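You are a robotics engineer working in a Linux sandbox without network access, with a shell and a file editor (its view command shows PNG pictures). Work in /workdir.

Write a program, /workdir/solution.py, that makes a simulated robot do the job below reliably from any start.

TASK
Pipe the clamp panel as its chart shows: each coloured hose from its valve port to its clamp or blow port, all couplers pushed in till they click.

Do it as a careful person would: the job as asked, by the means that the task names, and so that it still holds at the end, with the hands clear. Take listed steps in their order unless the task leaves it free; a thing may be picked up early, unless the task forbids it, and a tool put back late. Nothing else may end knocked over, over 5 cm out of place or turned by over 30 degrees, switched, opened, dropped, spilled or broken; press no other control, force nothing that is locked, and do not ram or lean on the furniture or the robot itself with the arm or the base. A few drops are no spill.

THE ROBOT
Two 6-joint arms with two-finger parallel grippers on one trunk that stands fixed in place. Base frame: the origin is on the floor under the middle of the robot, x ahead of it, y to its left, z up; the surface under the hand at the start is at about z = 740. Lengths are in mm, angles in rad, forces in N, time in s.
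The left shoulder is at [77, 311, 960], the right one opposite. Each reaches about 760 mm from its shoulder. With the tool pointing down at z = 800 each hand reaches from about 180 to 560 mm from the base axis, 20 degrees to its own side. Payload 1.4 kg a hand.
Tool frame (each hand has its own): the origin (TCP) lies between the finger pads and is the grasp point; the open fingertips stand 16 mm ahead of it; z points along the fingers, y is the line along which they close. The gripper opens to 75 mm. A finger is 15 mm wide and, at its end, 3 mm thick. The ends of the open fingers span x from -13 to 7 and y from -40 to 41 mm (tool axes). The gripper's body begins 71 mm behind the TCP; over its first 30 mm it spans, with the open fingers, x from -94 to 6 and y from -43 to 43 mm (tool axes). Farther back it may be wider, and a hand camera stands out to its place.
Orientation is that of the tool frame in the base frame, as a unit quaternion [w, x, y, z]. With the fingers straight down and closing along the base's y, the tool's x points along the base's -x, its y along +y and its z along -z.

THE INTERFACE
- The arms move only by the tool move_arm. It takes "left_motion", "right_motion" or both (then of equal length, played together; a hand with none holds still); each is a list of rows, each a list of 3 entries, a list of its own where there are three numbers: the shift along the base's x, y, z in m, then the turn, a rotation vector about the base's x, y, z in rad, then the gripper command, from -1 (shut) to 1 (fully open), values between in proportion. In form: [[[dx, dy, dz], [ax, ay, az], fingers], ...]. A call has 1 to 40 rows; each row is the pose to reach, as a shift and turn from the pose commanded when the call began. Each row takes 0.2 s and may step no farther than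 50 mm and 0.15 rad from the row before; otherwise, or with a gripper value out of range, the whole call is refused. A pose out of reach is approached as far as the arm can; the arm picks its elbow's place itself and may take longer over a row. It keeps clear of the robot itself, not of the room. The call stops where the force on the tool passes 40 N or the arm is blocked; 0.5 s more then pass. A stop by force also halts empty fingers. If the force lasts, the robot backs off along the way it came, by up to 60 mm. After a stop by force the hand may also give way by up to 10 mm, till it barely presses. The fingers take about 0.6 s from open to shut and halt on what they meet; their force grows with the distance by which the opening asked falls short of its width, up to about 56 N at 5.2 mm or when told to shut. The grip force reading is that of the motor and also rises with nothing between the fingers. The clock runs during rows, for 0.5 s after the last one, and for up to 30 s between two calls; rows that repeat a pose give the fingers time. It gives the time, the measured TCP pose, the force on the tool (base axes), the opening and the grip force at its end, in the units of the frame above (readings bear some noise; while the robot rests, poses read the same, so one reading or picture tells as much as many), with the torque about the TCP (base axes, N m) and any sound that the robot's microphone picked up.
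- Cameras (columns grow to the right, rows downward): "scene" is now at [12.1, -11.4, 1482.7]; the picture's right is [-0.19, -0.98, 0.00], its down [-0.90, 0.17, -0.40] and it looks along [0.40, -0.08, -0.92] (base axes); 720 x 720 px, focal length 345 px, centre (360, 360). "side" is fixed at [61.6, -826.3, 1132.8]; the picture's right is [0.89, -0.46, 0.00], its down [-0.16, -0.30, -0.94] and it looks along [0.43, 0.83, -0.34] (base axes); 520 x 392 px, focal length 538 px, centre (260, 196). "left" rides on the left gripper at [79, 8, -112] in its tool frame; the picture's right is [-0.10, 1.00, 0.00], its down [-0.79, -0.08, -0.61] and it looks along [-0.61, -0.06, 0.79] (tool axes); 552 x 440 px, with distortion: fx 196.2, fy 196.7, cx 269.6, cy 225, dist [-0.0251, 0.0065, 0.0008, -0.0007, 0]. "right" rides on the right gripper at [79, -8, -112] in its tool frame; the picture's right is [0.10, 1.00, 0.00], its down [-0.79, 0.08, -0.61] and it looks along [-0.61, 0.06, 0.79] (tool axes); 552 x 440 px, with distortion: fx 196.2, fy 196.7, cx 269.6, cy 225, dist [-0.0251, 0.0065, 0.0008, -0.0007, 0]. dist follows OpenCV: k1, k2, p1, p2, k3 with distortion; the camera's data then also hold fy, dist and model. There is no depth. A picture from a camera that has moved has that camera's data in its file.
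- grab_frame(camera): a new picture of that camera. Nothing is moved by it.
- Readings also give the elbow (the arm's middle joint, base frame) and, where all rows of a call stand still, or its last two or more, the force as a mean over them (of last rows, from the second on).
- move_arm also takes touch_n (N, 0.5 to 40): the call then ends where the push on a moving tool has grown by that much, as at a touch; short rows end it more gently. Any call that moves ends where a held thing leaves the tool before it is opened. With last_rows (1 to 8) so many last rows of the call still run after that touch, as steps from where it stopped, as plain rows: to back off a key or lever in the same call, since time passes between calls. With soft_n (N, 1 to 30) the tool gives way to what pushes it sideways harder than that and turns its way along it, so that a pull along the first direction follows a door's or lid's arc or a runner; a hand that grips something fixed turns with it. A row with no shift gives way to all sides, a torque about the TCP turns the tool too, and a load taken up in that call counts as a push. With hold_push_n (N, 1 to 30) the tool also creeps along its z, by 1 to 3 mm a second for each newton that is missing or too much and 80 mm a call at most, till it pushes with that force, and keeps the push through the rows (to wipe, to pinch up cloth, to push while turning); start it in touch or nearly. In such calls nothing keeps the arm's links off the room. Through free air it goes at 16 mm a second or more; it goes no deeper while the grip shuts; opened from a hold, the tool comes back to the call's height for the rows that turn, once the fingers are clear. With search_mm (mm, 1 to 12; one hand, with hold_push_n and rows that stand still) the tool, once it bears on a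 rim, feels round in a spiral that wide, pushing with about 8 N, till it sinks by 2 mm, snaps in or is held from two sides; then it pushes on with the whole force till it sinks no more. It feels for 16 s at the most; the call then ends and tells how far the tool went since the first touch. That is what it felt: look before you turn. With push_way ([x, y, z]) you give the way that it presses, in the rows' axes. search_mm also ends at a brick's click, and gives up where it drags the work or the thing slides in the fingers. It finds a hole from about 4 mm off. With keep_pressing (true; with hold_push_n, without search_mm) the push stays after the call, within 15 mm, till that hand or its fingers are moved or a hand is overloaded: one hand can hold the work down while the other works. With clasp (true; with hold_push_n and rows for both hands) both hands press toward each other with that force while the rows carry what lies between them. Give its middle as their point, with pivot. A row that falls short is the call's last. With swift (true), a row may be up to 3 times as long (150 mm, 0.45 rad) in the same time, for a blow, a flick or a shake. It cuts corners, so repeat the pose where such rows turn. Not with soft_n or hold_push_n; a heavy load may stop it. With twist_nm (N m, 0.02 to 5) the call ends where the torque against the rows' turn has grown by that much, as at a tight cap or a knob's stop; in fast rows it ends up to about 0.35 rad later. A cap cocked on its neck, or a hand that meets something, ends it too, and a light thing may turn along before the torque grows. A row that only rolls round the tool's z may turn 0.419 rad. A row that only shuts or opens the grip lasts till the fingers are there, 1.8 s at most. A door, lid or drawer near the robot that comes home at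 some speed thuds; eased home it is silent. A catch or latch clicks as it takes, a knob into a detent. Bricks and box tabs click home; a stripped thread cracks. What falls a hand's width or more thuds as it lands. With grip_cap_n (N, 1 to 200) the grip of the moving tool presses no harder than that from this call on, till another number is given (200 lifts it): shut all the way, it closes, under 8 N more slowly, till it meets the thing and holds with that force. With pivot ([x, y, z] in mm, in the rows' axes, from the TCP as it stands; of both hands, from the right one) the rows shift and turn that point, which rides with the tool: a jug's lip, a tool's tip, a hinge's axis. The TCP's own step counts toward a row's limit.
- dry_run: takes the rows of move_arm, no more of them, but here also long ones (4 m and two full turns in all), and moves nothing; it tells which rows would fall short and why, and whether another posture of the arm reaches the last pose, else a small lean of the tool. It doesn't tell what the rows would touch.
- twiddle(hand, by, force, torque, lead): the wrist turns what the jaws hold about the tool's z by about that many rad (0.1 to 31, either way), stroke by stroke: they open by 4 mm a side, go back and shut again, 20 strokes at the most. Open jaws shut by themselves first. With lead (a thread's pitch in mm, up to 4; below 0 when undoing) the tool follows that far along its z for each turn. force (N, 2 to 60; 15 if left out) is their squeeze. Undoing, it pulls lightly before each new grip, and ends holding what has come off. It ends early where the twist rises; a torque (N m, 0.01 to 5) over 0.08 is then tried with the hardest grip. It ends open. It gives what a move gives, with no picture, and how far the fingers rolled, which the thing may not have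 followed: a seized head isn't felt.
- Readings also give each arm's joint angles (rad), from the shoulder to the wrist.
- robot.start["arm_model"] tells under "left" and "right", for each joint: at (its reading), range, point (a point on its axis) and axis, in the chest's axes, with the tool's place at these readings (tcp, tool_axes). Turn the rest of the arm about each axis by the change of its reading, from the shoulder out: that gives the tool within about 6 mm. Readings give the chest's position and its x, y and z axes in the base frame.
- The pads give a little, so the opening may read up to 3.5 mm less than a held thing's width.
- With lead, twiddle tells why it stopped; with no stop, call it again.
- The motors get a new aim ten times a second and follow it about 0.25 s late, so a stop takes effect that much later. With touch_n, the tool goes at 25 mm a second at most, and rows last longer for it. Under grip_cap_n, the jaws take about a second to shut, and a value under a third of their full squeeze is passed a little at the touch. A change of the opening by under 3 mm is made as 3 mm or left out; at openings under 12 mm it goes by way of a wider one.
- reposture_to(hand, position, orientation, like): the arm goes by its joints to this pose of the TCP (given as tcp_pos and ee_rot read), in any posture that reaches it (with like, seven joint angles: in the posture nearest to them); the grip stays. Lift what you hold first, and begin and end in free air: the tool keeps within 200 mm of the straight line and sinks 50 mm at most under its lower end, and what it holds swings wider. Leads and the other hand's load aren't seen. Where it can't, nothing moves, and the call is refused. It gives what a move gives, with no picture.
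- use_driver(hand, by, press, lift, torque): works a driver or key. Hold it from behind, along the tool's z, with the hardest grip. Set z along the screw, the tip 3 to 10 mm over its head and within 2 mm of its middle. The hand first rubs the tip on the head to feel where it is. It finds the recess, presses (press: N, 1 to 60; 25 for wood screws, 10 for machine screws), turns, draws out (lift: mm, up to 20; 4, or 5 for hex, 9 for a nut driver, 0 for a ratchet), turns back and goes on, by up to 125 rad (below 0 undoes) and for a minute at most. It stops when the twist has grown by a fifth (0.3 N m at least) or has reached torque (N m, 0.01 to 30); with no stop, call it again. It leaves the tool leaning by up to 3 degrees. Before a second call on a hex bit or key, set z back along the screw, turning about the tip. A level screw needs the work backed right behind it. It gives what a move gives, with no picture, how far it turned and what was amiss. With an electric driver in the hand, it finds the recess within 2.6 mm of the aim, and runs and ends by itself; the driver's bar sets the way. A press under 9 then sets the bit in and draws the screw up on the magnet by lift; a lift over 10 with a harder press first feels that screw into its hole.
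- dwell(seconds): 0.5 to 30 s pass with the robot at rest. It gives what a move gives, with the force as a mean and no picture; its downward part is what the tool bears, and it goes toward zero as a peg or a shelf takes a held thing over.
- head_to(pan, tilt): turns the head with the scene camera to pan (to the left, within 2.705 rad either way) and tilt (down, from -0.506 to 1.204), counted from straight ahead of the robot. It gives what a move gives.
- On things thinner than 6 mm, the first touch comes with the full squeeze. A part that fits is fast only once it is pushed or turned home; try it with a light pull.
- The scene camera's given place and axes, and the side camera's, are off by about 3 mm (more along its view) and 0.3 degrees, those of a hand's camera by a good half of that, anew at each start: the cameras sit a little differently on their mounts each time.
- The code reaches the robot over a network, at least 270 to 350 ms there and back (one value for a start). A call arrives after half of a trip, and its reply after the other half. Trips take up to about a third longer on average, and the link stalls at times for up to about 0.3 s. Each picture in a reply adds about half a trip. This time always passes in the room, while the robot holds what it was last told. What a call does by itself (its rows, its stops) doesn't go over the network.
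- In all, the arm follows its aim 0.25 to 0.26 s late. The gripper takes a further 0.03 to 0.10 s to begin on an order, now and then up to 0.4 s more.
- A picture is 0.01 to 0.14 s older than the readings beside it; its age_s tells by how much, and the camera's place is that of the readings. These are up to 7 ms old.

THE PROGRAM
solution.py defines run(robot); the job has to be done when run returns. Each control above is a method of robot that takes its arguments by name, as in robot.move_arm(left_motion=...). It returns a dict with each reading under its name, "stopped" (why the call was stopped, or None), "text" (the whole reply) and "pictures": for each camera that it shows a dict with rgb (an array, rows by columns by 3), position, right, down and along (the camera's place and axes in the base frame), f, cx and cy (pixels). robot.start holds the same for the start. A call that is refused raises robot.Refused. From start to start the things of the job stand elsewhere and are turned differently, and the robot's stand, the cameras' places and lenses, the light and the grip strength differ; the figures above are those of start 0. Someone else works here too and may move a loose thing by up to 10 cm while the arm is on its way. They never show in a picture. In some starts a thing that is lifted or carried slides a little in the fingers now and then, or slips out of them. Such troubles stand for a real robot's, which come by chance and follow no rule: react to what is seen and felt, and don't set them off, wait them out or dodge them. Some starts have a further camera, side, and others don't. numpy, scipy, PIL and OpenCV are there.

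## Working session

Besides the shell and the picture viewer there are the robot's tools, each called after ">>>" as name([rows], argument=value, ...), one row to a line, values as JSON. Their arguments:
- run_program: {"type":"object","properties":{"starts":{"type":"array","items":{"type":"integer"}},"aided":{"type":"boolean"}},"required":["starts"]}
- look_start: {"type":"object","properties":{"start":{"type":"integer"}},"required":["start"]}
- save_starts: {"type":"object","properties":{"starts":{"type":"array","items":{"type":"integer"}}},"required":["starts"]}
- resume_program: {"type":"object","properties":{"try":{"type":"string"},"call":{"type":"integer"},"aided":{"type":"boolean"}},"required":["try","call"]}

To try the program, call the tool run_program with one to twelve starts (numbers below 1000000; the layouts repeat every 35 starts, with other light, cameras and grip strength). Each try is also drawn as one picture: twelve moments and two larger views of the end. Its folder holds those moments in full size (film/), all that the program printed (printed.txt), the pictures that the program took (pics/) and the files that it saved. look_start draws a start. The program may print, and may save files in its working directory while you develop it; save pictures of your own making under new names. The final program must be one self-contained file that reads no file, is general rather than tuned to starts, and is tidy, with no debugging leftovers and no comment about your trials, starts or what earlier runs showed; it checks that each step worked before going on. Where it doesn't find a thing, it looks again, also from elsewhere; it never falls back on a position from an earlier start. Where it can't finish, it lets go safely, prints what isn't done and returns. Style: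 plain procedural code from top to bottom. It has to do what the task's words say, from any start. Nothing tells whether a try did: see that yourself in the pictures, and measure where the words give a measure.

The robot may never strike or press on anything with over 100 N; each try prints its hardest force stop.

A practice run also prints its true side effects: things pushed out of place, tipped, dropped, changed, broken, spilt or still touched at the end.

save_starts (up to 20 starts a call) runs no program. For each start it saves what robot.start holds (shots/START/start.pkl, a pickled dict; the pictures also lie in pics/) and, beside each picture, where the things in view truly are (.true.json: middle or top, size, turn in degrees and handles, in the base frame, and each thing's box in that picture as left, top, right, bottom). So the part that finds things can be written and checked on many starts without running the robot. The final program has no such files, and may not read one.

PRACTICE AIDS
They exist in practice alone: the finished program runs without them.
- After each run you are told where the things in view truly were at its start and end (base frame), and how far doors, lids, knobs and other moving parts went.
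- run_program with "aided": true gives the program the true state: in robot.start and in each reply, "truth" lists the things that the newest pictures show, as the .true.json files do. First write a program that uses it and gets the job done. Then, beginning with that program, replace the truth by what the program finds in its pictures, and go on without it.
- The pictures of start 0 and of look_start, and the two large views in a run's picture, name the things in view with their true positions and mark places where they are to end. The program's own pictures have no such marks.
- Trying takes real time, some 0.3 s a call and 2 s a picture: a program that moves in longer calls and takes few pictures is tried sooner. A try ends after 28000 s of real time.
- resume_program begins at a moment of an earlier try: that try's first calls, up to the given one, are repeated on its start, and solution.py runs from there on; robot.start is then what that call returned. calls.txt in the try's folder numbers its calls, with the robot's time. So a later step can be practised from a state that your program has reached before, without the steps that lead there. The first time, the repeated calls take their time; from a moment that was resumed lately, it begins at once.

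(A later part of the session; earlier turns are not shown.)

```bash
cd /workdir/dev; ./lq 027 | grep -v "case held\|push 14\| take \|pick_up\| plug "
```

```text
 216.3 c106 STEP green 0
 216.3 c109 survey green [(([267.9, 293.3,   8. ]), ([-1. ,  0.1,  0. ])), (([-50.9, 318.7,   8. ]), ([ 1. , -0.1,  0. ]))]
 216.3 c110 peek 4
 236.2 c118    grip 14.6 60.0 [ 0.4  0.4 32.1] [24.1  0.  23.9] [-0.  0. -1.] -4.3
 251.8 c125    look 9 right False 3/6 [0. 0. 0.] [0. 0. 0.]
 251.8 c125 arch [ 130.2   24.9 -110.1] 11.0
 251.8 c125 hand_over left green
 270.8 c133    grip 14.6 60.3 [ 0.1  0.6 32.6] [24.2  0.  22.1] [0.6 0.8 0.1] -45.4
 300.6 c146 arch [-23.4  95.1 -79.3] 104.0
 306.3 c147 first [ 14.  117.9] 0.0 [-0.6 -0.7 -0.7 -0.7 -0.8]
 311.0 c151 peek 15 16
 320.1 c154    look 17 left False 5/19 [0. 0. 0.] [0. 0. 0.]
 320.1 c155    look 18 right False 4/14 [0. 0. 0.] [0. 0. 0.]
 323.5 c157    look 19 left False 5/18 [0. 0. 0.] [0. 0. 0.]
 328.5 c161    look 21 left False 5/17 [0. 0. 0.] [0. 0. 0.]
 355.5 c172 STEP green 1
 355.5 c175 survey green [(([ 70. , -45. ,  33.5]), ([0., 0., 1.])), (([-17.2,  98.8,   8.2]), ([-0. , -0.3,  0.9]))]
 355.5 c176 peek 26
 355.5 c176 TROUBLE the right hand can't get at the green coupler
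 355.5 c178 peek 27 28
 355.5 c178 STEP green 1
 355.5 c181 survey green [(([ 70. , -45. ,  33.5]), ([0., 0., 1.])), (([-17.2,  98.8,   8.2]), ([-0. , -0.3,  0.9]))]
 355.5 c182 peek 32
 355.5 c182 TROUBLE the right hand can't get at the green coupler
 355.5 c184 peek 33 34
 355.5 c187 survey red [(([ 174.1, -349.8,    8. ]), ([-1. ,  0.3,  0. ])), (([-129.9, -250.4,    8. ]), ([ 0.9, -0.3,  0. ]))]
 355.5 c188 peek 38
```

```bash
cd /workdir && ls && wc -l src/* && cat src/a_head.py src/b_arm.py
```

```text
dev
pics
runs
shots
solution.py
src
start0
view
  124 src/a_head.py
  200 src/b_arm.py
  197 src/c_cam.py
  126 src/d_move.py
  128 src/e_look.py
    1 src/f_see.py
  308 src/g_job.py
  156 src/z_dev.py
 1240 total
"""Pipe the clamp panel: five hoses, each from its valve port to its clamp or blow port.

The hoses are fitted from the middle outward, so that every port can be reached from its free side.
The panel's lettering and ports serve as landmarks by which the arms and cameras are calibrated.
Lengths are in mm. A pose is a pair (position, rotation matrix) in the base frame. A coupler's pose
has its origin at the tip of the nipple and its z toward the hose.
"""
import cv2
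import numpy as np
from scipy.optimize import least_squares
from scipy.spatial.distance import cdist
from scipy.spatial.transform import Rotation

HANDS = ("left", "right")
SIDE = {"left": 1.0, "right": -1.0}
OTHER = {"left": "right", "right": "left"}
AHEAD, LEFT, UP = np.eye(3)
DEGREE = np.pi / 180
TABLE_Z = 740.0
RANDOM = np.random.default_rng(0)

# The panel in its own frame: origin on the table under its middle, x to the valve block, y to the left.
PLATE_Z = 8.0
VALVE_PORTS = np.array([(70.0, y, 46.5) for y in (90, 45, 0, -45, -90)])
CLAMP_PORTS = np.array([(-70.0, y, 48.5) for y in (112, 58, 0, -58, -112)])
LAMPS = np.array([(102.5, y, 37.7) for y in VALVE_PORTS[:, 1]])
PLATE = ((-125, -150, 0), (125, 150, PLATE_Z))
BLOW_BLOCK = ((-83, -12, 8), (-57, 12, 40))
BLOCKS = ([((53, -115, 8), (87, 115, 38))]
          + [((87, y - 12, 8), (112, y + 12, 37)) for y in VALVE_PORTS[:, 1]]
          + [((-85, y - 10, 8), (-55, y + 10, 40)) for y in (112, 58, -58, -112)]
          + [((-82, y - 17, 8), (-58, y + 17, 36)) for y in (85, -85)]
          + [((-81, y - 4, 12), (-59, y + 4, 35)) for y in (145, -145)])
# White lettering on the plate: text, left and right y, top and bottom x, stroke width.
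LETTERING = [("1", 96.7, 83.3, 39.4, 19.6, 3.8), ("2", 52.1, 38.4, 39.4, 19.6, 3.6),
             ("3", 7.3, -6.5, 39.4, 19.6, 3.6), ("4", -37.0, -52.3, 39.4, 19.6, 3.6),
             ("5", -82.8, -96.7, 39.4, 19.6, 3.6),
             ("A", 119.9, 104.2, -27.6, -44.6, 3.3), ("B", 65.4, 50.5, -27.6, -44.6, 3.3),
             ("A", -50.0, -65.6, -27.6, -44.6, 3.3), ("B", -104.5, -119.4, -27.6, -44.6, 3.3),
             ("LEFT", 131.1, 97.5, -102.8, -112.4, 2.0), ("CLAMP", 92.8, 44.6, -102.8, -112.4, 2.0),
             ("BLOW", 21.0, -21.3, -106.4, -116.3, 2.0),
             ("RIGHT", -44.2, -82.6, -103.2, -112.3, 2.0), ("CLAMP", -86.8, -131.0, -103.2, -112.3, 2.0)]
# The chart leans back behind the panel; its own y runs to the left and its z up the sheet.
CHART = (np.array([226.0, 0.0, 12.0]), Rotation.from_euler("y", 30, degrees=True).as_matrix())


# ---------------------------------------------------------------- geometry

def unit(v):
    v = np.asarray(v, float)
    return v / np.maximum(np.linalg.norm(v, axis=-1, keepdims=True), 1e-9)


def length(v):
    return np.linalg.norm(v, axis=-1)


def dot(a, b):
    return (a * b).sum(-1)


def times(amounts, vector):
    return np.asarray(amounts, float)[..., None] * vector


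def bearing(v):
    return np.arctan2(v[..., 1], v[..., 0])


def level(angle):
    """The level unit vector with this bearing."""
    return times(np.cos(angle), AHEAD) + times(np.sin(angle), LEFT)


def turn(vector):
    return Rotation.from_rotvec(vector).as_matrix()


def turn_between(start, end):
    return Rotation.from_matrix(end @ start.swapaxes(-1, -2)).as_rotvec()


def to_base(pose, points):
    return np.einsum("...ij,...j->...i", pose[1], np.asarray(points, float)) + pose[0]


def to_local(pose, points):
    return (np.asarray(points, float) - pose[0]) @ pose[1]


def compose(a, b):
    return to_base(a, b[0]), a[1] @ b[1]


def inverse(pose):
    back = pose[1].swapaxes(-1, -2)
    return to_base((0.0, back), -pose[0]), back


def shifted(pose, shift):
    return pose[0] + shift, pose[1]


def nudged(pose, step):
    """The pose shifted by step[:3] and turned about its own origin by step[3:]."""
    return pose[0] + step[..., :3], turn(step[..., 3:]) @ pose[1]


def step_between(start, end):
    return np.concatenate([end[0] - start[0], turn_between(start[1], end[1])], -1)


def combinations(*ranges):
    return [column.ravel() for column in np.meshgrid(*ranges, indexing="ij")]


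def box_corners(box):
    return np.stack(combinations(*np.array(box, float).T), -1)


def ring(centre, radius, corners):
    return centre + radius * level(np.arange(corners) * 2 * np.pi / corners)


# ---------------------------------------------------------------- the arms and their calibration

UPPER_ARM, FOREARM, ELBOW_CRANK, WRIST_LINK = 264.0, 252.3, 0.240, 73.9
WRIST_IN_TOOL = np.array([-44.0, 0.0, -166.5])
WEIGHT_IN_TOOL = np.array([-35.0, 0.0, -115.0])
JOINT_RANGE = np.array([(-2.0, -1.536, 0.0, -1.536, -1.536, -2.059), (2.0, 2.059, 3.054, 1.536, 1.536, 2.059)])
JOINT_STIFFNESS = np.array([240.0, 220.0, 240.0, 10.5, 10.5, 10.5])
# The trim says how the true robot differs from its readings. It holds the shift and turn of the base,
# then five rows of six for each arm: joint offsets, sag per mm of lever, backlash under the hand's
# weight, play left by the last long move, and the shift and turn of the camera on its mount.
OFFSET, SAG, BACKLASH, PLAY, MOUNT = range(5)
ARM_TRIM = np.array([[0.0, -0.018, 0.012, 0.0, 0.0, 0.0],
                     [0.0, 4.5e-5, 1e-5, 4e-5, 4e-5, 4e-5],
                     [0.0, 0.0, 0.0, 0.002, 0.004, 0.003],
                     [0.0] * 6,
                     [0.0] * 6])
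ARM_DOUBT = np.array([[0.02, 0.02, 0.02, 0.04, 0.03, 0.05],
                      [1e-7, 2e-5, 2e-5, 6e-5, 6e-5, 6e-5],
                      [1e-5, 1e-5, 1e-5, 0.002, 0.002, 0.002],
                      [0.0015, 0.0005, 0.0005, 0.002, 0.002, 0.002],
                      [1.5, 1.5, 2.0, 0.003, 0.003, 0.003]])
FIRST_TRIM = np.r_[np.zeros(4), ARM_TRIM.ravel(), ARM_TRIM.ravel()]
FIRST_DOUBT = np.r_[5.0, 5.0, 1.5, 0.006, ARM_DOUBT.ravel(), ARM_DOUBT.ravel()]
TRIM_ROWS = {hand: 4 + 30 * k + np.arange(30).reshape(5, 6) for k, hand in enumerate(HANDS)}


def shoulder(hand):
    return np.array([60.0, 300.0 * SIDE[hand], 960.0])


def tool_axes(heading, lean):
    """The tool's axes with the fingers leaning out from straight down toward a heading."""
    return turn(times(heading, UP)) @ turn(times(np.pi - lean, LEFT))


def linkage(hand, joints):
    """The tool's pose, a point on each joint's axis, and those axes."""
    swing, lift, elbow, pitch, yaw, roll = np.moveaxis(joints, -1, 0)
    out, across = level(swing), level(swing + np.pi / 2)
    slope = lift + elbow + pitch
    upper, lower, link, hinge = (times(np.sin(angle), out) + times(np.cos(angle), UP)
                                 for angle in (lift, lift + elbow - ELBOW_CRANK, slope, slope - np.pi / 2))
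    z = times(np.cos(yaw), link) + times(np.sin(yaw), across)
    x = -times(np.cos(roll), hinge) - times(np.sin(roll), np.cross(z, hinge))
    axes = np.stack([x, np.cross(z, x), z], -1)
    spans = [0 * out, 20 * out, UPPER_ARM * upper, FOREARM * lower, WRIST_LINK * link, 0 * out]
    points = shoulder(hand) + np.cumsum(np.stack(spans, -2), -2)
    return (points[..., 5, :] - axes @ WRIST_IN_TOOL, axes), points, np.stack([0 * out + UP, across, across, across, hinge, z], -2)


def solve_joints(hand, pose):
    """The joint angles for a pose of the tool; beyond reach the elbow is straight."""
    wrist = to_base(pose, WRIST_IN_TOOL) - shoulder(hand)
    x, z = pose[1][..., 0], pose[1][..., 2]
    swing = bearing(wrist)
    out = level(swing)
    slope = np.arctan2(dot(z, out), z[..., 2]) % (2 * np.pi)
    far, high = dot(wrist, out) - 20 - WRIST_LINK * np.sin(slope), wrist[..., 2] - WRIST_LINK * np.cos(slope)
    bend = np.arccos(np.clip((far ** 2 + high ** 2 - UPPER_ARM ** 2 - FOREARM ** 2) / (2 * UPPER_ARM * FOREARM), -1, 1))
    lift = np.arctan2(far, high) - np.arctan2(FOREARM * np.sin(bend), UPPER_ARM + FOREARM * np.cos(bend))
    unrolled = times(np.cos(slope), out) - times(np.sin(slope), UP)
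    return np.stack([swing, lift, bend + ELBOW_CRANK, slope - lift - bend - ELBOW_CRANK,
                     np.arcsin(np.clip(dot(z, level(swing + np.pi / 2)), -1, 1)),
                     np.arctan2(dot(np.cross(unrolled, x), z), dot(unrolled, x))], -1)


def leeway(joints):
    """How far the joints are from their stops and from awkward postures, in rad."""
    stops = np.minimum(joints - JOINT_RANGE[0], JOINT_RANGE[1] - joints).min(-1)
    return np.minimum.reduce([stops, joints[..., 2] - 0.55, 2.8 - joints[..., 2], 1.35 - abs(joints[..., 4])])


def levers(hand, joints, point):
    """The lever about each joint of a downward force at a point of the tool."""
    pose, points, axes = linkage(hand, joints)
    return -np.cross(axes, to_base(pose, point)[..., None, :] - points)[..., 2]


def joint_errors(trim, hand, joints):
    rows, lever = trim[TRIM_ROWS[hand]], levers(hand, joints, WEIGHT_IN_TOOL)
    return rows[OFFSET] + rows[PLAY] + rows[SAG] * lever + rows[BACKLASH] * np.tanh(lever / 10)


def true_base(trim):
    return trim[:3], turn(trim[3] * UP)


def tool_at(trim, hand, joints):
    """Where the tool truly is when the joints read these angles."""
    return compose(true_base(trim), linkage(hand, joints + joint_errors(trim, hand, joints))[0])


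def joints_to(job, hand, pose):
    """What the joints have to read for the tool to be truly at this pose."""
    true = solve_joints(hand, compose(inverse(true_base(job["trim"])), pose))
    return true - joint_errors(job["trim"], hand, true - joint_errors(job["trim"], hand, true))


def read_pose(reply, hand):
    return np.array(reply[hand + "_tcp_pos"], float), Rotation.from_quat(np.roll(reply[hand + "_ee_rot"], -1)).as_matrix()


def joints_now(job, hand):
    return solve_joints(hand, read_pose(job["reply"], hand))


def tool_now(job, hand):
    return tool_at(job["trim"], hand, joints_now(job, hand))


# ---------------------------------------------------------------- keeping clear of things

ROBOT_BOXES = [((-90, -450, 798), (167, 450, 857)), ((-70, -50, 850), (40, 50, 1600))]
PANEL_BOXES = ([((-2000, -2000, -500), (2000, 2000, 0)), PLATE, BLOW_BLOCK] + BLOCKS
               + [(port - (10, 10, 9), port + (10, 10, 0)) for port in np.r_[VALVE_PORTS, CLAMP_PORTS]])
# The chart's foot, and the neighbouring work with its own chart.
BENCH_BOXES = [((218, -205, 0), (400, 205, 14)), ((-90, -470, 0), (50, -425, 22)),
               ((-200, -900, 0), (200, -490, 130)), ((200, -900, 0), (500, -500, 330))]
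CHART_BOXES = [((-2, -218, 0), (15, 218, 313))]
# A finger's outline as x, z and thickness in the tool's frame.
FINGER = np.array([(7, 16, 3), (-10, 16, 3), (7, 0, 5.5), (-22, 0, 5.5), (7, -20, 10), (-40, -20, 10),
                   (7, -42, 18), (-57, -42, 18), (7, -70, 26), (-94, -62, 26)], float)


def gripper_balls(hand, gap):
    """Balls (x, y, z, radius) that fill the gripper, in the tool's frame."""
    balls = []
    for z in (14.5, 8, 0, -9, -19, -31, -45, -60):
        radius = np.interp(-z, -FINGER[::2, 1], FINGER[::2, 2]) / 2
        back = np.interp(-z, -FINGER[1::2, 1], FINGER[1::2, 0])
        balls += [(x, side * (gap / 2 + radius), z, radius)
                  for side in (-1, 1) for x in np.linspace(7 - radius, back + 1.3 * radius, 3)]
    balls += [(-89, side * (gap / 2 + 8), -65, 5) for side in (-1, 1)]
    balls += [(x, y, -80, 11) for x in (-85, -58, -30, -3) for y in (-34, 0, 34)]
    balls += [(-82, 0, -105, 18)] + [(-44, 0, z, 31) for z in (-110, -140, -170, -195)]
    balls += [(x, 0, -127, 8) for x in (5, 25, 45, 65)] + [(92, 9 * SIDE[hand], -124, 19)]
    return np.array(balls, float)


def arm_balls(job, hand, joints, gap):
    """Centres and radii of balls that fill an arm, for a list of postures."""
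    base = true_base(job["trim"])
    pose, points, axes = linkage(hand, joints + joint_errors(job["trim"], hand, joints))
    balls = gripper_balls(hand, gap)
    limbs = [(points[:, 4] + reach * axes[:, 4], 33) for reach in (35, 68)]
    limbs += [(points[:, 3] + reach * axes[:, 3], 36) for reach in (-15, 15)] + [(points[:, 3] + 45 * axes[:, 4], 30)]
    limbs += [(points[:, k] + part * (points[:, k + 1] - points[:, k]), 45) for k in (1, 2) for part in (0, 0.2, 0.4, 0.6, 0.8)]
    centres = np.concatenate([balls[:, :3] @ pose[1].swapaxes(1, 2) + pose[0][:, None], np.stack([c for c, _ in limbs], 1)], 1)
    return centres @ base[1].T + base[0], np.r_[balls[:, 3], [radius for _, radius in limbs]]


def box_distance(points, boxes):
    """Distance of points from the nearest box, below zero inside one."""
    coordinates = np.ascontiguousarray(np.moveaxis(points, -1, 0), np.float32)
    nearest = np.full(points.shape[:-1], np.inf, np.float32)
    for low, high in np.array(boxes, np.float32):
        beyond = [np.maximum(a - c, c - b) for a, b, c in zip(low, high, coordinates)]
        outside = np.sqrt(sum(np.maximum(b, 0) ** 2 for b in beyond))
        nearest = np.minimum(nearest, outside + np.minimum(np.maximum.reduce(beyond), 0))
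    return nearest


def bench_distance(job, points):
    local = to_local(job["panel"], points)
    return np.minimum(box_distance(local, PANEL_BOXES + BENCH_BOXES), box_distance(to_local(CHART, local), CHART_BOXES))


def hose_line(first, second):
    """Points along a hose that bends freely between two couplers."""
    ends = [to_base(end, 44 * UP) for end in (first, second)]
    t = np.linspace(0, 1, 24)[:, None]
    lines = [(1 - t) ** 2 * (1 + 2 * t) * ends[0] + t ** 2 * (3 - 2 * t) * ends[1]
             + pull * t * (1 - t) * ((1 - t) * first[1][:, 2] + t * second[1][:, 2]) for pull in range(150, 600, 10)]
    return min(lines, key=lambda line: abs(length(np.diff(line, axis=0)).sum() - 232))


def hose_balls(job, spared=None):
    """Balls along the couplers that are known to be somewhere, and along the hoses that stand up."""
    balls = [np.zeros((1, 4))]
    for colour, ends in job["ends"].items():
        if colour != spared:
            balls += [np.c_[to_base(end, times((8, 21, 34), UP)), (5, 8, 9)] for end in ends]
            if len(ends) == 2 and job["plugged"][colour]:
                balls.append(np.c_[hose_line(*ends), np.full(24, 3.0)])
    return np.concatenate(balls)


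def clearance(job, hand, joints, gap, spared=None, other_arm=True):
    """The least distance from anything for each of a list of postures; one hose may be left out."""
    centres, radii = arm_balls(job, hand, np.atleast_2d(joints), gap)
    things = hose_balls(job, spared)
    if other_arm:
        other = OTHER[hand]
        places, sizes = arm_balls(job, other, joints_now(job, other)[None], job["reply"][other + "_finger_gap"])
        things = np.r_[things, np.c_[places[0], sizes + 8]]
    room = np.minimum(bench_distance(job, centres), box_distance(to_local(true_base(job["trim"]), centres), ROBOT_BOXES))
    room = np.minimum(room, [(cdist(posture, things[:, :3]) - things[:, 3]).min(1) for posture in centres])
    return (room - radii).min(1)
```

```bash
cd /workdir && cat src/c_cam.py src/d_move.py src/e_look.py src/f_see.py
```

```text
# ---------------------------------------------------------------- pictures

def make_view(picture):
    """An undistorted picture with its camera matrix and the camera's pose as it was read."""
    matrix = np.array([[picture["f"], 0, picture["cx"]], [0, picture.get("fy", picture["f"]), picture["cy"]], [0, 0, 1.0]])
    rgb = np.asarray(picture["rgb"], np.float32)
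    if picture.get("dist") is not None:
        maps = cv2.initUndistortRectifyMap(matrix, np.asarray(picture["dist"], float), None, matrix,
                                           rgb.shape[1::-1], cv2.CV_32FC1)
        rgb = np.clip(cv2.remap(rgb, maps[0], maps[1], cv2.INTER_CUBIC, borderMode=cv2.BORDER_REPLICATE), 0, 255)
    axes = Rotation.from_matrix(np.array([picture["right"], picture["down"], picture["along"]], float).T).as_matrix()
    return {"rgb": rgb, "matrix": matrix, "pose": (np.array(picture["position"], float), axes),
            "hidden": np.zeros(rgb.shape[:2], bool)}


def project(view, points, pose=None):
    """Pixels (column, row) of points in the base frame."""
    local = to_local(pose or view["pose"], points)
    return local[..., :2] / np.maximum(local[..., 2:], 5.0) * view["matrix"].diagonal()[:2] + view["matrix"][:2, 2]


def rays(view, pixels):
    flat = (np.asarray(pixels, float) - view["matrix"][:2, 2]) / view["matrix"].diagonal()[:2]
    return unit(np.concatenate([flat, np.ones_like(flat[..., :1])], -1) @ view["pose"][1].T)


def sample(image, pixels):
    """Bilinear samples at a two-dimensional array of pixels."""
    return cv2.remap(image, pixels.astype(np.float32), None, cv2.INTER_LINEAR, borderMode=cv2.BORDER_REPLICATE)


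def warmth(rgb):
    return (rgb[..., 0] - rgb[..., 2]) / (rgb[..., 0] + rgb[..., 2] + 40)


def fill_hull(canvas, pixels, value):
    corners = np.round(np.clip(pixels, -2e4, 2e4) * 16).astype(np.int32)
    cv2.fillConvexPoly(canvas, cv2.convexHull(corners), value, cv2.LINE_8, 4)


# ---------------------------------------------------------------- the panel as a landmark

def draw_lettering():
    """The plate's lettering at 4 px/mm, as the robot reads it."""
    sheet = np.zeros((1000, 1200), np.uint8)
    for text, left, right, top, bottom, stroke in LETTERING:
        strokes = np.zeros((300, 1200), np.uint8)
        cv2.putText(strokes, text, (20, 250), cv2.FONT_HERSHEY_SIMPLEX, 8, 255, 1)
        if text == "1":
            cv2.line(strokes, (62, 250), (150, 250), 255)
        rows, cols = np.nonzero(strokes)
        ys = np.interp(cols, (cols.min(), cols.max()), (left - stroke / 2, right + stroke / 2))
        xs = np.interp(rows, (rows.min(), rows.max()), (top - stroke / 2, bottom + stroke / 2))
        for x, y in zip(xs, ys):
            cv2.circle(sheet, (round((150 - y) * 64), round((125 - x) * 64)), round(stroke * 30), 255, -1, cv2.LINE_8, 4)
    return sheet


SHEET = draw_lettering()


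def draw_panel(view, panel):
    """What the camera should see of the panel: one picture of its lettering, one of its brass and lamps."""
    zoom = 4
    height, width = view["rgb"].shape[:2]
    matrix = np.array([[zoom, 0, (zoom - 1) / 2], [0, zoom, (zoom - 1) / 2], [0, 0, 1]]) @ view["matrix"]
    big = {"matrix": matrix, "pose": compose(inverse(panel), view["pose"])}
    eye, axes = big["pose"]
    warp = matrix @ axes.T @ np.c_[(0, -0.25, 0), (-0.25, 0, 0), np.array([125, 150, PLATE_Z]) - eye]
    letters = cv2.warpPerspective(SHEET, warp, (width * zoom, height * zoom))
    brass = np.zeros_like(letters)
    solids = [(box_corners(box), 0) for box in BLOCKS] + [(box_corners(BLOW_BLOCK), 255)]
    solids.sort(key=lambda solid: -np.linalg.norm(solid[0].mean(0) - eye))
    solids += [(np.r_[ring(lamp - UP, 2.8, 8), ring(lamp + UP, 2.0, 8)], 255) for lamp in LAMPS]
    for port in sorted(np.r_[VALVE_PORTS, CLAMP_PORTS], key=lambda port: -np.linalg.norm(port - eye)):
        solids += [(np.r_[ring(port - 8.5 * UP, 10.8, 6), ring(port - UP, 10.8, 6)], 255), (ring(port, 5.0, 16), 0)]
    for corners, value in solids:
        if to_local(big["pose"], corners)[:, 2].max() > 5:
            fill_hull(letters, project(big, corners), 0)
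            fill_hull(brass, project(big, corners), value)
    return [cv2.GaussianBlur(cv2.resize(layer, (width, height), interpolation=cv2.INTER_AREA).astype(np.float32), (0, 0), 0.7)
            for layer in (letters, brass)]


def match_marks(view, panel, reach):
    """For each mark in sight: its place, its expected pixel, its match at all shifts within reach, its firmness."""
    marks = [(0, ((bottom - 3, right - 3, PLATE_Z), (top + 3, left + 3, PLATE_Z))) for _, left, right, top, bottom, _ in LETTERING]
    marks += [(1, (port - (11, 10, 8), port + (11, 10, 0))) for port in np.r_[VALVE_PORTS, CLAMP_PORTS]]
    marks += [(1, (lamp - (5, 5, 1), lamp + (5, 5, 1))) for lamp in LAMPS]
    drawn = draw_panel(view, panel)
    layers = [np.pad(layer, reach, mode="edge") for layer in (view["rgb"].min(2), warmth(view["rgb"]))]
    matches = []
    for layer, box in marks:
        corners = to_base(panel, box_corners(box))
        pixels = project(view, corners)
        (left, top), (right, bottom) = np.floor(pixels.min(0) - 0.5).astype(int), np.ceil(pixels.max(0) + 1.5).astype(int)
        if min(left, top) < 0 or right > drawn[0].shape[1] or bottom > drawn[0].shape[0]:
            continue
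        patch = drawn[layer][top:bottom, left:right]
        if to_local(view["pose"], corners)[:, 2].min() < 20 or patch.std() < 12 or view["hidden"][top:bottom, left:right].mean() > 0.1:
            continue
        fit = cv2.matchTemplate(layers[layer][top:bottom + 2 * reach, left:right + 2 * reach], patch, cv2.TM_CCOEFF_NORMED)
        slopes = np.stack(np.gradient(patch)[::-1], -1).reshape(-1, 2)
        values, vectors = np.linalg.eigh(slopes.T @ slopes)
        noise = 0.25 + 0.006 * max(patch.shape)
        firmness = np.sqrt(np.maximum(values, 0) / values[1])[:, None] * vectors.T / noise
        matches.append((corners.mean(0), project(view, corners.mean(0)), fit, firmness))
    return matches


def pixel_jacobian(view, points):
    steps = np.diag([0.1] * 3 + [1e-3] * 3)
    return np.stack([(project(view, points, nudged(view["pose"], step)) - project(view, points)) / step.sum() for step in steps], -1)


def peak_near(fit, guess, radius):
    """The sub-pixel shift and the height of the peak of a match near a guessed shift, or None."""
    reach = len(fit) // 2
    col, row = np.clip(np.round(guess).astype(int) + reach, radius, 2 * reach - radius)
    window = fit[row - radius:row + radius + 1, col - radius:col + radius + 1]
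    i, j = np.unravel_index(window.argmax(), window.shape)
    if min(i, j) == 0 or max(i, j) == 2 * radius or window[i, j] < 0.65:
        return None
    w = window[i - 1:i + 2, j - 1:j + 2].astype(float)
    mixed = (w[0, 0] + w[2, 2] - w[0, 2] - w[2, 0]) / 4
    curve = np.array([[w[1, 0] + w[1, 2] - 2 * w[1, 1], mixed], [mixed, w[0, 1] + w[2, 1] - 2 * w[1, 1]]])
    offset = -np.linalg.solve(curve - 1e-4 * np.eye(2), [(w[1, 2] - w[1, 0]) / 2, (w[2, 1] - w[0, 1]) / 2])
    return np.array([col + j, row + i]) - radius - reach + np.clip(offset, -1, 1), w[1, 1]


def register(view, panel, spread):
    """Correct a view's camera pose by the panel's marks, given the covariance of that pose.

    Returns the information matrix of what the marks told, or None if too few of them agree.
    """
    prior = view["pose"]
    trial = dict(view)
    for reach in (32, 5, 4):
        matches = match_marks(trial, panel, reach)
        if len(matches) < 4:
            return None
        shifts = np.zeros((len(matches), 2))
        if reach > 5:
            guesses = RANDOM.multivariate_normal(np.zeros(6), spread, 12000) * RANDOM.uniform(0.5, 2.0, (12000, 1))
            shifts = np.einsum("mij,gj->gmi", pixel_jacobian(trial, np.array([m[0] for m in matches])), guesses)
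            cells = np.clip(np.round(shifts).astype(int) + reach, 0, 2 * reach)
            votes = sum(cv2.GaussianBlur(cv2.dilate(np.maximum(m[2], 0) ** 3, np.ones((3, 3))), (0, 0), 1.0)
                        [cells[:, k, 1], cells[:, k, 0]] for k, m in enumerate(matches))
            shifts = shifts[votes.argmax()]
        peaks = [(m, peak_near(m[2], shift, 4 if reach > 4 else 3)) for m, shift in zip(matches, shifts)]
        peaks = [(m[0], m[1] + peak[0], m[3] * min(1.0, 0.1 / max(1 - peak[1], 0.01))) for m, peak in peaks if peak]
        if len(peaks) < 4:
            return None
        points, pixels, weights = (np.array(column) for column in zip(*peaks))
        whiten = np.linalg.cholesky(np.linalg.inv(spread)).T

        def misfit(step):
            errors = project(view, points, nudged(prior, step)) - pixels
            return np.r_[np.einsum("mij,mj->mi", weights, errors).ravel(), whiten @ step]

        step = least_squares(misfit, step_between(prior, trial["pose"]), loss="soft_l1", x_scale="jac").x
        result = least_squares(misfit, step, loss="cauchy", f_scale=1.5, x_scale="jac")
        trial["pose"] = nudged(prior, result.x)
    good = np.linalg.norm(project(trial, points) - pixels, axis=1) < 1.3
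    view["dbg"] = (points, pixels, good, len(matches))  # DEV
    if good.sum() < max(4, 0.35 * len(matches)):
        return None
    view["pose"] = trial["pose"]
    rows = np.einsum("mij,mjk->mik", weights[good], pixel_jacobian(view, points[good])).reshape(-1, 6)
    return rows.T @ rows


def find_panel(view):
    """The panel's pose from a picture taken from above, or None."""
    xs, ys = np.arange(700, 60, -2.0), np.arange(450, -450, -2.0)
    grid = np.stack(np.broadcast_arrays(xs[:, None], ys[None, :], TABLE_Z + PLATE_Z), -1)
    top = sample(view["rgb"].min(2), project(view, grid))
    top = np.clip(top - cv2.morphologyEx(top, cv2.MORPH_OPEN, np.ones((9, 9))), 0, 80)
    best = (-1.0, None)
    for yaw in np.arange(-30, 30.1, 1.5):
        spin = cv2.getRotationMatrix2D((74.5, 62), yaw, 1.0)
        pattern = cv2.warpAffine(cv2.resize(SHEET, (150, 125), interpolation=cv2.INTER_AREA), spin, (150, 125))
        fit = cv2.matchTemplate(top, cv2.GaussianBlur(pattern.astype(np.float32), (0, 0), 1.0), cv2.TM_CCOEFF_NORMED)
        _, score, _, (col, row) = cv2.minMaxLoc(fit)
        if score > best[0]:
            best = (score, (np.array([xs[row] - 124, ys[col] - 149, TABLE_Z]), turn(np.radians(yaw) * UP)))
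    panel = best[1]
    lever = np.r_[np.cross(UP, view["pose"][0] - panel[0]), UP]
    spread = np.diag([4.0, 4.0, 0.01, 1e-5, 1e-5, 1e-5]) ** 2 + np.outer(lever, lever) * 0.02 ** 2
    trial = dict(view)
    if register(trial, panel, spread) is None:
        return None
    view["dbg"] = trial["dbg"]  # DEV
    place, axes = compose(view["pose"], compose(inverse(trial["pose"]), panel))
    return np.r_[place[:2], TABLE_Z], turn(np.arctan2(axes[1, 0], axes[0, 0]) * UP)

# ---------------------------------------------------------------- moving

def row_counts(hand, track):
    """How many full-speed rows each stretch of a joint track takes."""
    places, axes = linkage(hand, track)[0]
    steps = step_between((places[:-1], axes[:-1]), (places[1:], axes[1:]))
    return np.maximum.reduce([length(steps[:, :3]) / 42, length(steps[:, 3:]) / 0.13, abs(np.diff(track, axis=0)).max(1) / 0.16]) + 1e-6


def subdivide(corners, pieces):
    return np.concatenate([corners[:1]] + [np.linspace(a, b, pieces + 1)[1:] for a, b in zip(corners, corners[1:])])


def send(job, tracks):
    """Play one row for each posture of equally long joint tracks."""
    count = len(next(iter(tracks.values())))
    for first in range(0, count, 40):
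        motions = {}
        for hand, track in tracks.items():
            places, axes = linkage(hand, np.clip(track[first:first + 40], JOINT_RANGE[0] + 0.02, JOINT_RANGE[1] - 0.02))[0]
            motions[hand + "_motion"] = [[(step[:3] / 1000).tolist(), step[3:].tolist(), job["gap"][hand] / 37.5 - 1]
                                         for step in unwrapped(step_between(job["aim"][hand], (places, axes)))]
            job["aim"][hand] = (places[-1], axes[-1])
        job["reply"] = job["robot"].move_arm(**motions)
        if job["reply"]["stopped"] or "out of reach" in job["reply"]["text"]:
            job["aim"].update({hand: read_pose(job["reply"], hand) for hand in tracks})
            raise RuntimeError(job["reply"]["stopped"] or "a pose was out of reach")


def unwrapped(steps):
    """Steps whose rotation vectors run on smoothly past half a turn."""
    for before, step in zip(steps, steps[1:]):
        if length(step[3:] - before[3:]) > np.pi:
            step[3:] -= 2 * np.pi * unit(step[3:])
    return steps


def drive(job, routes, pace=1.0):
    """Move one or both arms smoothly through lists of postures."""
    tracks = {hand: subdivide(np.array([solve_joints(hand, job["aim"][hand]), *route]), max(2, 40 // len(route)))
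              for hand, route in routes.items()}
    marks = {hand: np.r_[0, np.cumsum(row_counts(hand, track))] for hand, track in tracks.items()}
    count = int(max(mark[-1] for mark in marks.values()) / pace) + 3
    speeds = np.minimum(3, np.minimum(np.arange(1, count + 1), np.arange(count, 0, -1)))
    parts = np.r_[np.cumsum(speeds) / speeds.sum(), 1.0]
    send(job, {hand: np.stack([np.interp(parts * marks[hand][-1], marks[hand], angles) for angles in track.T], -1)
               for hand, track in tracks.items()})


def straight(job, hand, start, end):
    """Postures along the straight way between two poses of the tool."""
    return joints_to(job, hand, nudged(start, times(np.linspace(0.125, 1, 8), step_between(start, end))))


def glide(job, hand, pose, pace=0.3):
    """Move the tool straight to a pose, keeping the lead that its aim has over it."""
    lead = np.clip(solve_joints(hand, job["aim"][hand]) - joints_now(job, hand), -0.03, 0.03)
    drive(job, {hand: straight(job, hand, tool_now(job, hand), pose) + lead}, pace)


def settle(job, hand, pose, tolerance):
    """Glide to a pose and take up what the joints' friction leaves."""
    for _ in range(4):
        glide(job, hand, pose)
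        if length(tool_now(job, hand)[0] - pose[0]) < tolerance:
            break


def set_gap(job, hand, gap):
    job["gap"][hand] = gap
    send(job, {hand: [solve_joints(hand, job["aim"][hand])] * 3})


def find_route(job, hand, goal, spared):
    """Postures by which an arm gets to a goal with room all the way."""
    start, gap = joints_now(job, hand), max(job["gap"][hand], 15)
    nodes = [start, goal]
    for joints in (start, goal, (start + goal) / 2):
        place, axes = tool_at(job["trim"], hand, joints)
        shifts = np.r_[times((50, 110, 180), UP), RANDOM.uniform((-60, -40, 0), (90, 140, 200), (6, 3)) * (1, SIDE[hand], 1)]
        nodes += [node for node in joints_to(job, hand, (place + shifts, axes)) if leeway(node) > 0.03]
    room = clearance(job, hand, np.array(nodes), gap, spared)
    stops = [k for k in range(2, len(nodes)) if room[k] > 20]
    cost = cdist(*[np.array(nodes) * (2, 2, 1.5, 1, 1, 0.7)] * 2) + 0.1
    routes = [(0, 1)] + [(0, a, 1) for a in stops] + [(0, a, b, 1) for a in stops for b in stops if a != b]
    spare = {}

    def slack(a, b):
        if (a, b) not in spare:
            track = np.linspace(nodes[a], nodes[b], 6 + int(12 * cost[a, b]))
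            places = linkage(hand, track)[0][0]
            needed = np.minimum.reduce([min(room[k], 22) - 2 + 0.1 * length(places - places[end]) for k, end in ((a, 0), (b, -1))])
            spare[a, b] = (clearance(job, hand, track, gap, spared) - np.minimum(needed, 20)).min()
        return spare[a, b]

    routes.sort(key=lambda route: cost[route[:-1], route[1:]].sum())
    for allowance in (0, -12):
        for route in routes:
            if all(slack(a, b) >= allowance for a, b in zip(route, route[1:])):
                return [nodes[k] for k in route[1:]]
    raise RuntimeError(f"the {hand} arm has no clear way")


def loosen(job, hand):
    """After a long move the play in the joints is unknown again."""
    play = TRIM_ROWS[hand][PLAY]
    job["trim"][play] = job["doubt"][play] = job["doubt"][:, play] = 0.0
    job["doubt"][play, play] = ARM_DOUBT[PLAY] ** 2


def travel(job, hand, pose, pace=1.0, spared=None):
    """Take the tool to a pose by a way that is clear of everything."""
    goal = joints_to(job, hand, pose)
    if abs(goal - joints_now(job, hand)).max() > 0.03:
        drive(job, {hand: find_route(job, hand, goal, spared)}, pace)
        loosen(job, hand)


def parked(hand):
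    return np.array([290.0, 410.0 * SIDE[hand], 1010.0]), tool_axes(0.0, 0.2)


def park(job, hand):
    travel(job, hand, parked(hand))


# ---------------------------------------------------------------- looking

def screens(job):
    """What may stand in a camera's way: each tool's pose and gap, and balls that fill the rest of the arms."""
    tools, balls = [], []
    for hand in HANDS:
        gap = job["reply"][hand + "_finger_gap"]
        centres, radii = arm_balls(job, hand, joints_now(job, hand)[None], gap)
        tools.append((tool_now(job, hand), gap))
        balls.append(np.c_[centres[0], radii][to_local(tools[-1][0], centres[0])[:, 2] < -70])
    return tools, np.concatenate(balls)


def hidden_pixels(view, target=None):
    """The pixels that the arms cover; with a target, only by their parts in front of it."""
    tools, balls = view["screens"]
    eye = view["pose"][0]
    solids = []
    for tool, gap in tools:
        for side in (-1, 1):
            faces = [to_base(tool, np.c_[FINGER[:, 0], side * (gap / 2 + outer * FINGER[:, 2]), FINGER[:, 1]]) for outer in (0, 1)]
            if target is None:
                in_front = True
            elif length(target - tool[0]) < 35:
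                in_front = side * to_local(tool, eye)[1] > gap / 2
            else:
                in_front = length(faces[0] - eye).min() < length(target - eye)
            if in_front:
                solids += [np.r_[faces[0][k:k + 4], faces[1][k:k + 4]] for k in range(0, len(FINGER) - 2, 2)]
    far = length(balls[:, :3] - eye)
    balls = balls[(far > 70) & (far < (np.inf if target is None else length(target - eye)))]
    sight = unit(balls[:, :3] - eye)
    across = unit(np.cross(sight, view["pose"][1][:, 0]))
    solids += list(balls[:, None, :3] + balls[:, 3, None, None] * (ring(0, 1, 10)[:, :2] @ np.stack([across, np.cross(sight, across)], 1)))
    mask = np.zeros(view["rgb"].shape[:2], np.uint8)
    for corners in solids:
        if to_local(view["pose"], corners)[:, 2].min() > 5:
            fill_hull(mask, project(view, corners), 1)
    return mask


def camera_at(job, trim, hand, joints):
    return compose(tool_at(trim, hand, joints), nudged(job["mount"][hand], trim[TRIM_ROWS[hand][MOUNT]]))


def look(job, camera):
    """Take a picture. Where a hand's camera sees the panel, this also improves that arm's calibration."""
    view = make_view(job["robot"].grab_frame(camera=camera)["pictures"][camera])
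    view["screens"] = screens(job)
    if camera not in HANDS:
        view["pose"] = job.get("head", view["pose"])
        return view
    joints = solve_joints(camera, compose(view["pose"], inverse(job["mount"][camera])))
    view["pose"] = expected = camera_at(job, job["trim"], camera, joints)
    view["hidden"] = hidden_pixels(view)
    slopes = np.zeros((6, len(FIRST_TRIM)))
    for k in np.r_[:4, TRIM_ROWS[camera].ravel()]:
        change = 0.01 * FIRST_DOUBT[k] * np.eye(len(FIRST_TRIM))[k]
        slopes[:, k] = step_between(expected, camera_at(job, job["trim"] + change, camera, joints)) / change[k]
    spread = slopes @ job["doubt"] @ slopes.T + np.diag([0.5] * 3 + [0.0015] * 3) ** 2
    told = register(view, job["panel"], spread)
    view["sure"] = told is not None
    if view["sure"]:
        gain = job["doubt"] @ slopes.T @ np.linalg.inv(spread)
        job["trim"] += gain @ step_between(expected, view["pose"])
        job["doubt"] -= gain @ (spread - np.linalg.inv(np.linalg.inv(spread) + told)) @ gain.T
        job["doubt"] = (job["doubt"] + job["doubt"].T) / 2
        view["screens"] = screens(job)
    view.update(joints=joints, expected=expected)  # DEV
    return view


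def in_sight(job, hand, tools, points):
    """Whether points lie in the part of a hand's picture that its own gripper leaves free."""
    eyes, axes = compose(tools, job["mount"][hand])
    x, y, z = np.moveaxis((points - eyes[:, None]) @ axes, -1, 0)
    return (abs(x) < 1.1 * z) & (y > -0.9 * z) & (y < np.clip(abs(x) - 0.62 * z, -0.3 * z, 0.3 * z))


def viewpoint(job, hand, coupler, across, facing):
    """A free pose from which a hand sees a coupler from near by, across a given direction, and the panel too."""
    count = 8000
    targets = to_base(coupler, times((2, 18, 34), UP))
    sight = unit(level(RANDOM.uniform(-np.pi, np.pi, count)) - times(np.tan(RANDOM.uniform(0.35, 1.4, count)), UP))
    far = RANDOM.uniform(130, 300, count)
    within = unit(np.c_[RANDOM.uniform(-1.0, 1.0, count), RANDOM.uniform(-0.8, 0.1, count), np.ones(count)])
    axes = turn(times(RANDOM.uniform(-np.pi, np.pi, count), sight)) @ turn(np.pi * unit(sight + within))
    eyes = targets[1] - times(far, sight)
    tools = compose((eyes, axes), inverse(job["mount"][hand]))
    joints = joints_to(job, hand, tools)
    marks = in_sight(job, hand, tools, to_base(job["panel"], np.r_[VALVE_PORTS, CLAMP_PORTS] - 20 * UP)).sum(1)
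    worth = (length(np.cross(sight, across)) * length(np.cross(sight, coupler[1][:, 2])) * (2 + np.minimum(marks, 6))
             * (1 - facing * dot(sight, across)) / far / (6 + length(joints - joints_now(job, hand))))
    usable = np.flatnonzero((leeway(joints) > 0.1) & in_sight(job, hand, tools, targets).all(1))
    other = OTHER[hand]
    places, sizes = arm_balls(job, other, joints_now(job, other)[None], job["reply"][other + "_finger_gap"])
    things = np.r_[hose_balls(job), np.c_[places[0], sizes]]
    things = things[cdist(things[:, :3], targets).min(1) > 18]
    for target, loss in zip(targets, (0.25, 0.5, 0.7)):
        back = unit(eyes[usable] - target)
        along = np.maximum(back @ (things[:, :3] - target).T, 0)
        miss = np.sqrt(np.maximum(length(things[:, :3] - target) ** 2 - along ** 2, 0)) - things[:, 3]
        worth[usable] *= np.interp(miss.min(1), (2, 10), (loss, 1))
        worth[usable] *= np.where(bench_distance(job, target + times(np.arange(12, 100, 8)[:, None], back)).min(0) < 0, loss, 1)
    for batch in np.array_split(usable[np.argsort(-worth[usable])], len(usable) // 60 + 1):
        for k in batch[clearance(job, hand, joints[batch], job["gap"][hand]) > 32] if len(batch) else ():
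            return tools[0][k], tools[1][k]
    raise RuntimeError(f"the {hand} hand finds no place to look from")


def pose_by_panel(job, hand, x, y, z, heading, lean):
    """A pose given for the left hand in the panel's frame and in degrees; for the right hand it is mirrored."""
    return compose(job["panel"], (np.array([x, y * SIDE[hand], z]), tool_axes(heading * SIDE[hand] * DEGREE, lean * DEGREE)))


def calibrate(job, hand):
    """Look at the panel from several postures."""
    sure = 0
    for place in [(20, 110, 190, -30, 5), (-20, 150, 110, 0, -25), (30, -40, 130, -10, 5), (50, 80, 130, -115, 15),
                  (0, 40, 140, -70, 35), (0, 120, 220, -60, 0), (60, 0, 200, 0, 0)]:
        if sure < 5:
            travel(job, hand, pose_by_panel(job, hand, *place))
            sure += look(job, hand)["sure"]
    park(job, hand)
    if sure < 3:
        raise RuntimeError(f"the {hand} hand's camera doesn't find the panel")


COLOURS = ("red", "blue", "yellow", "green", "black")
```

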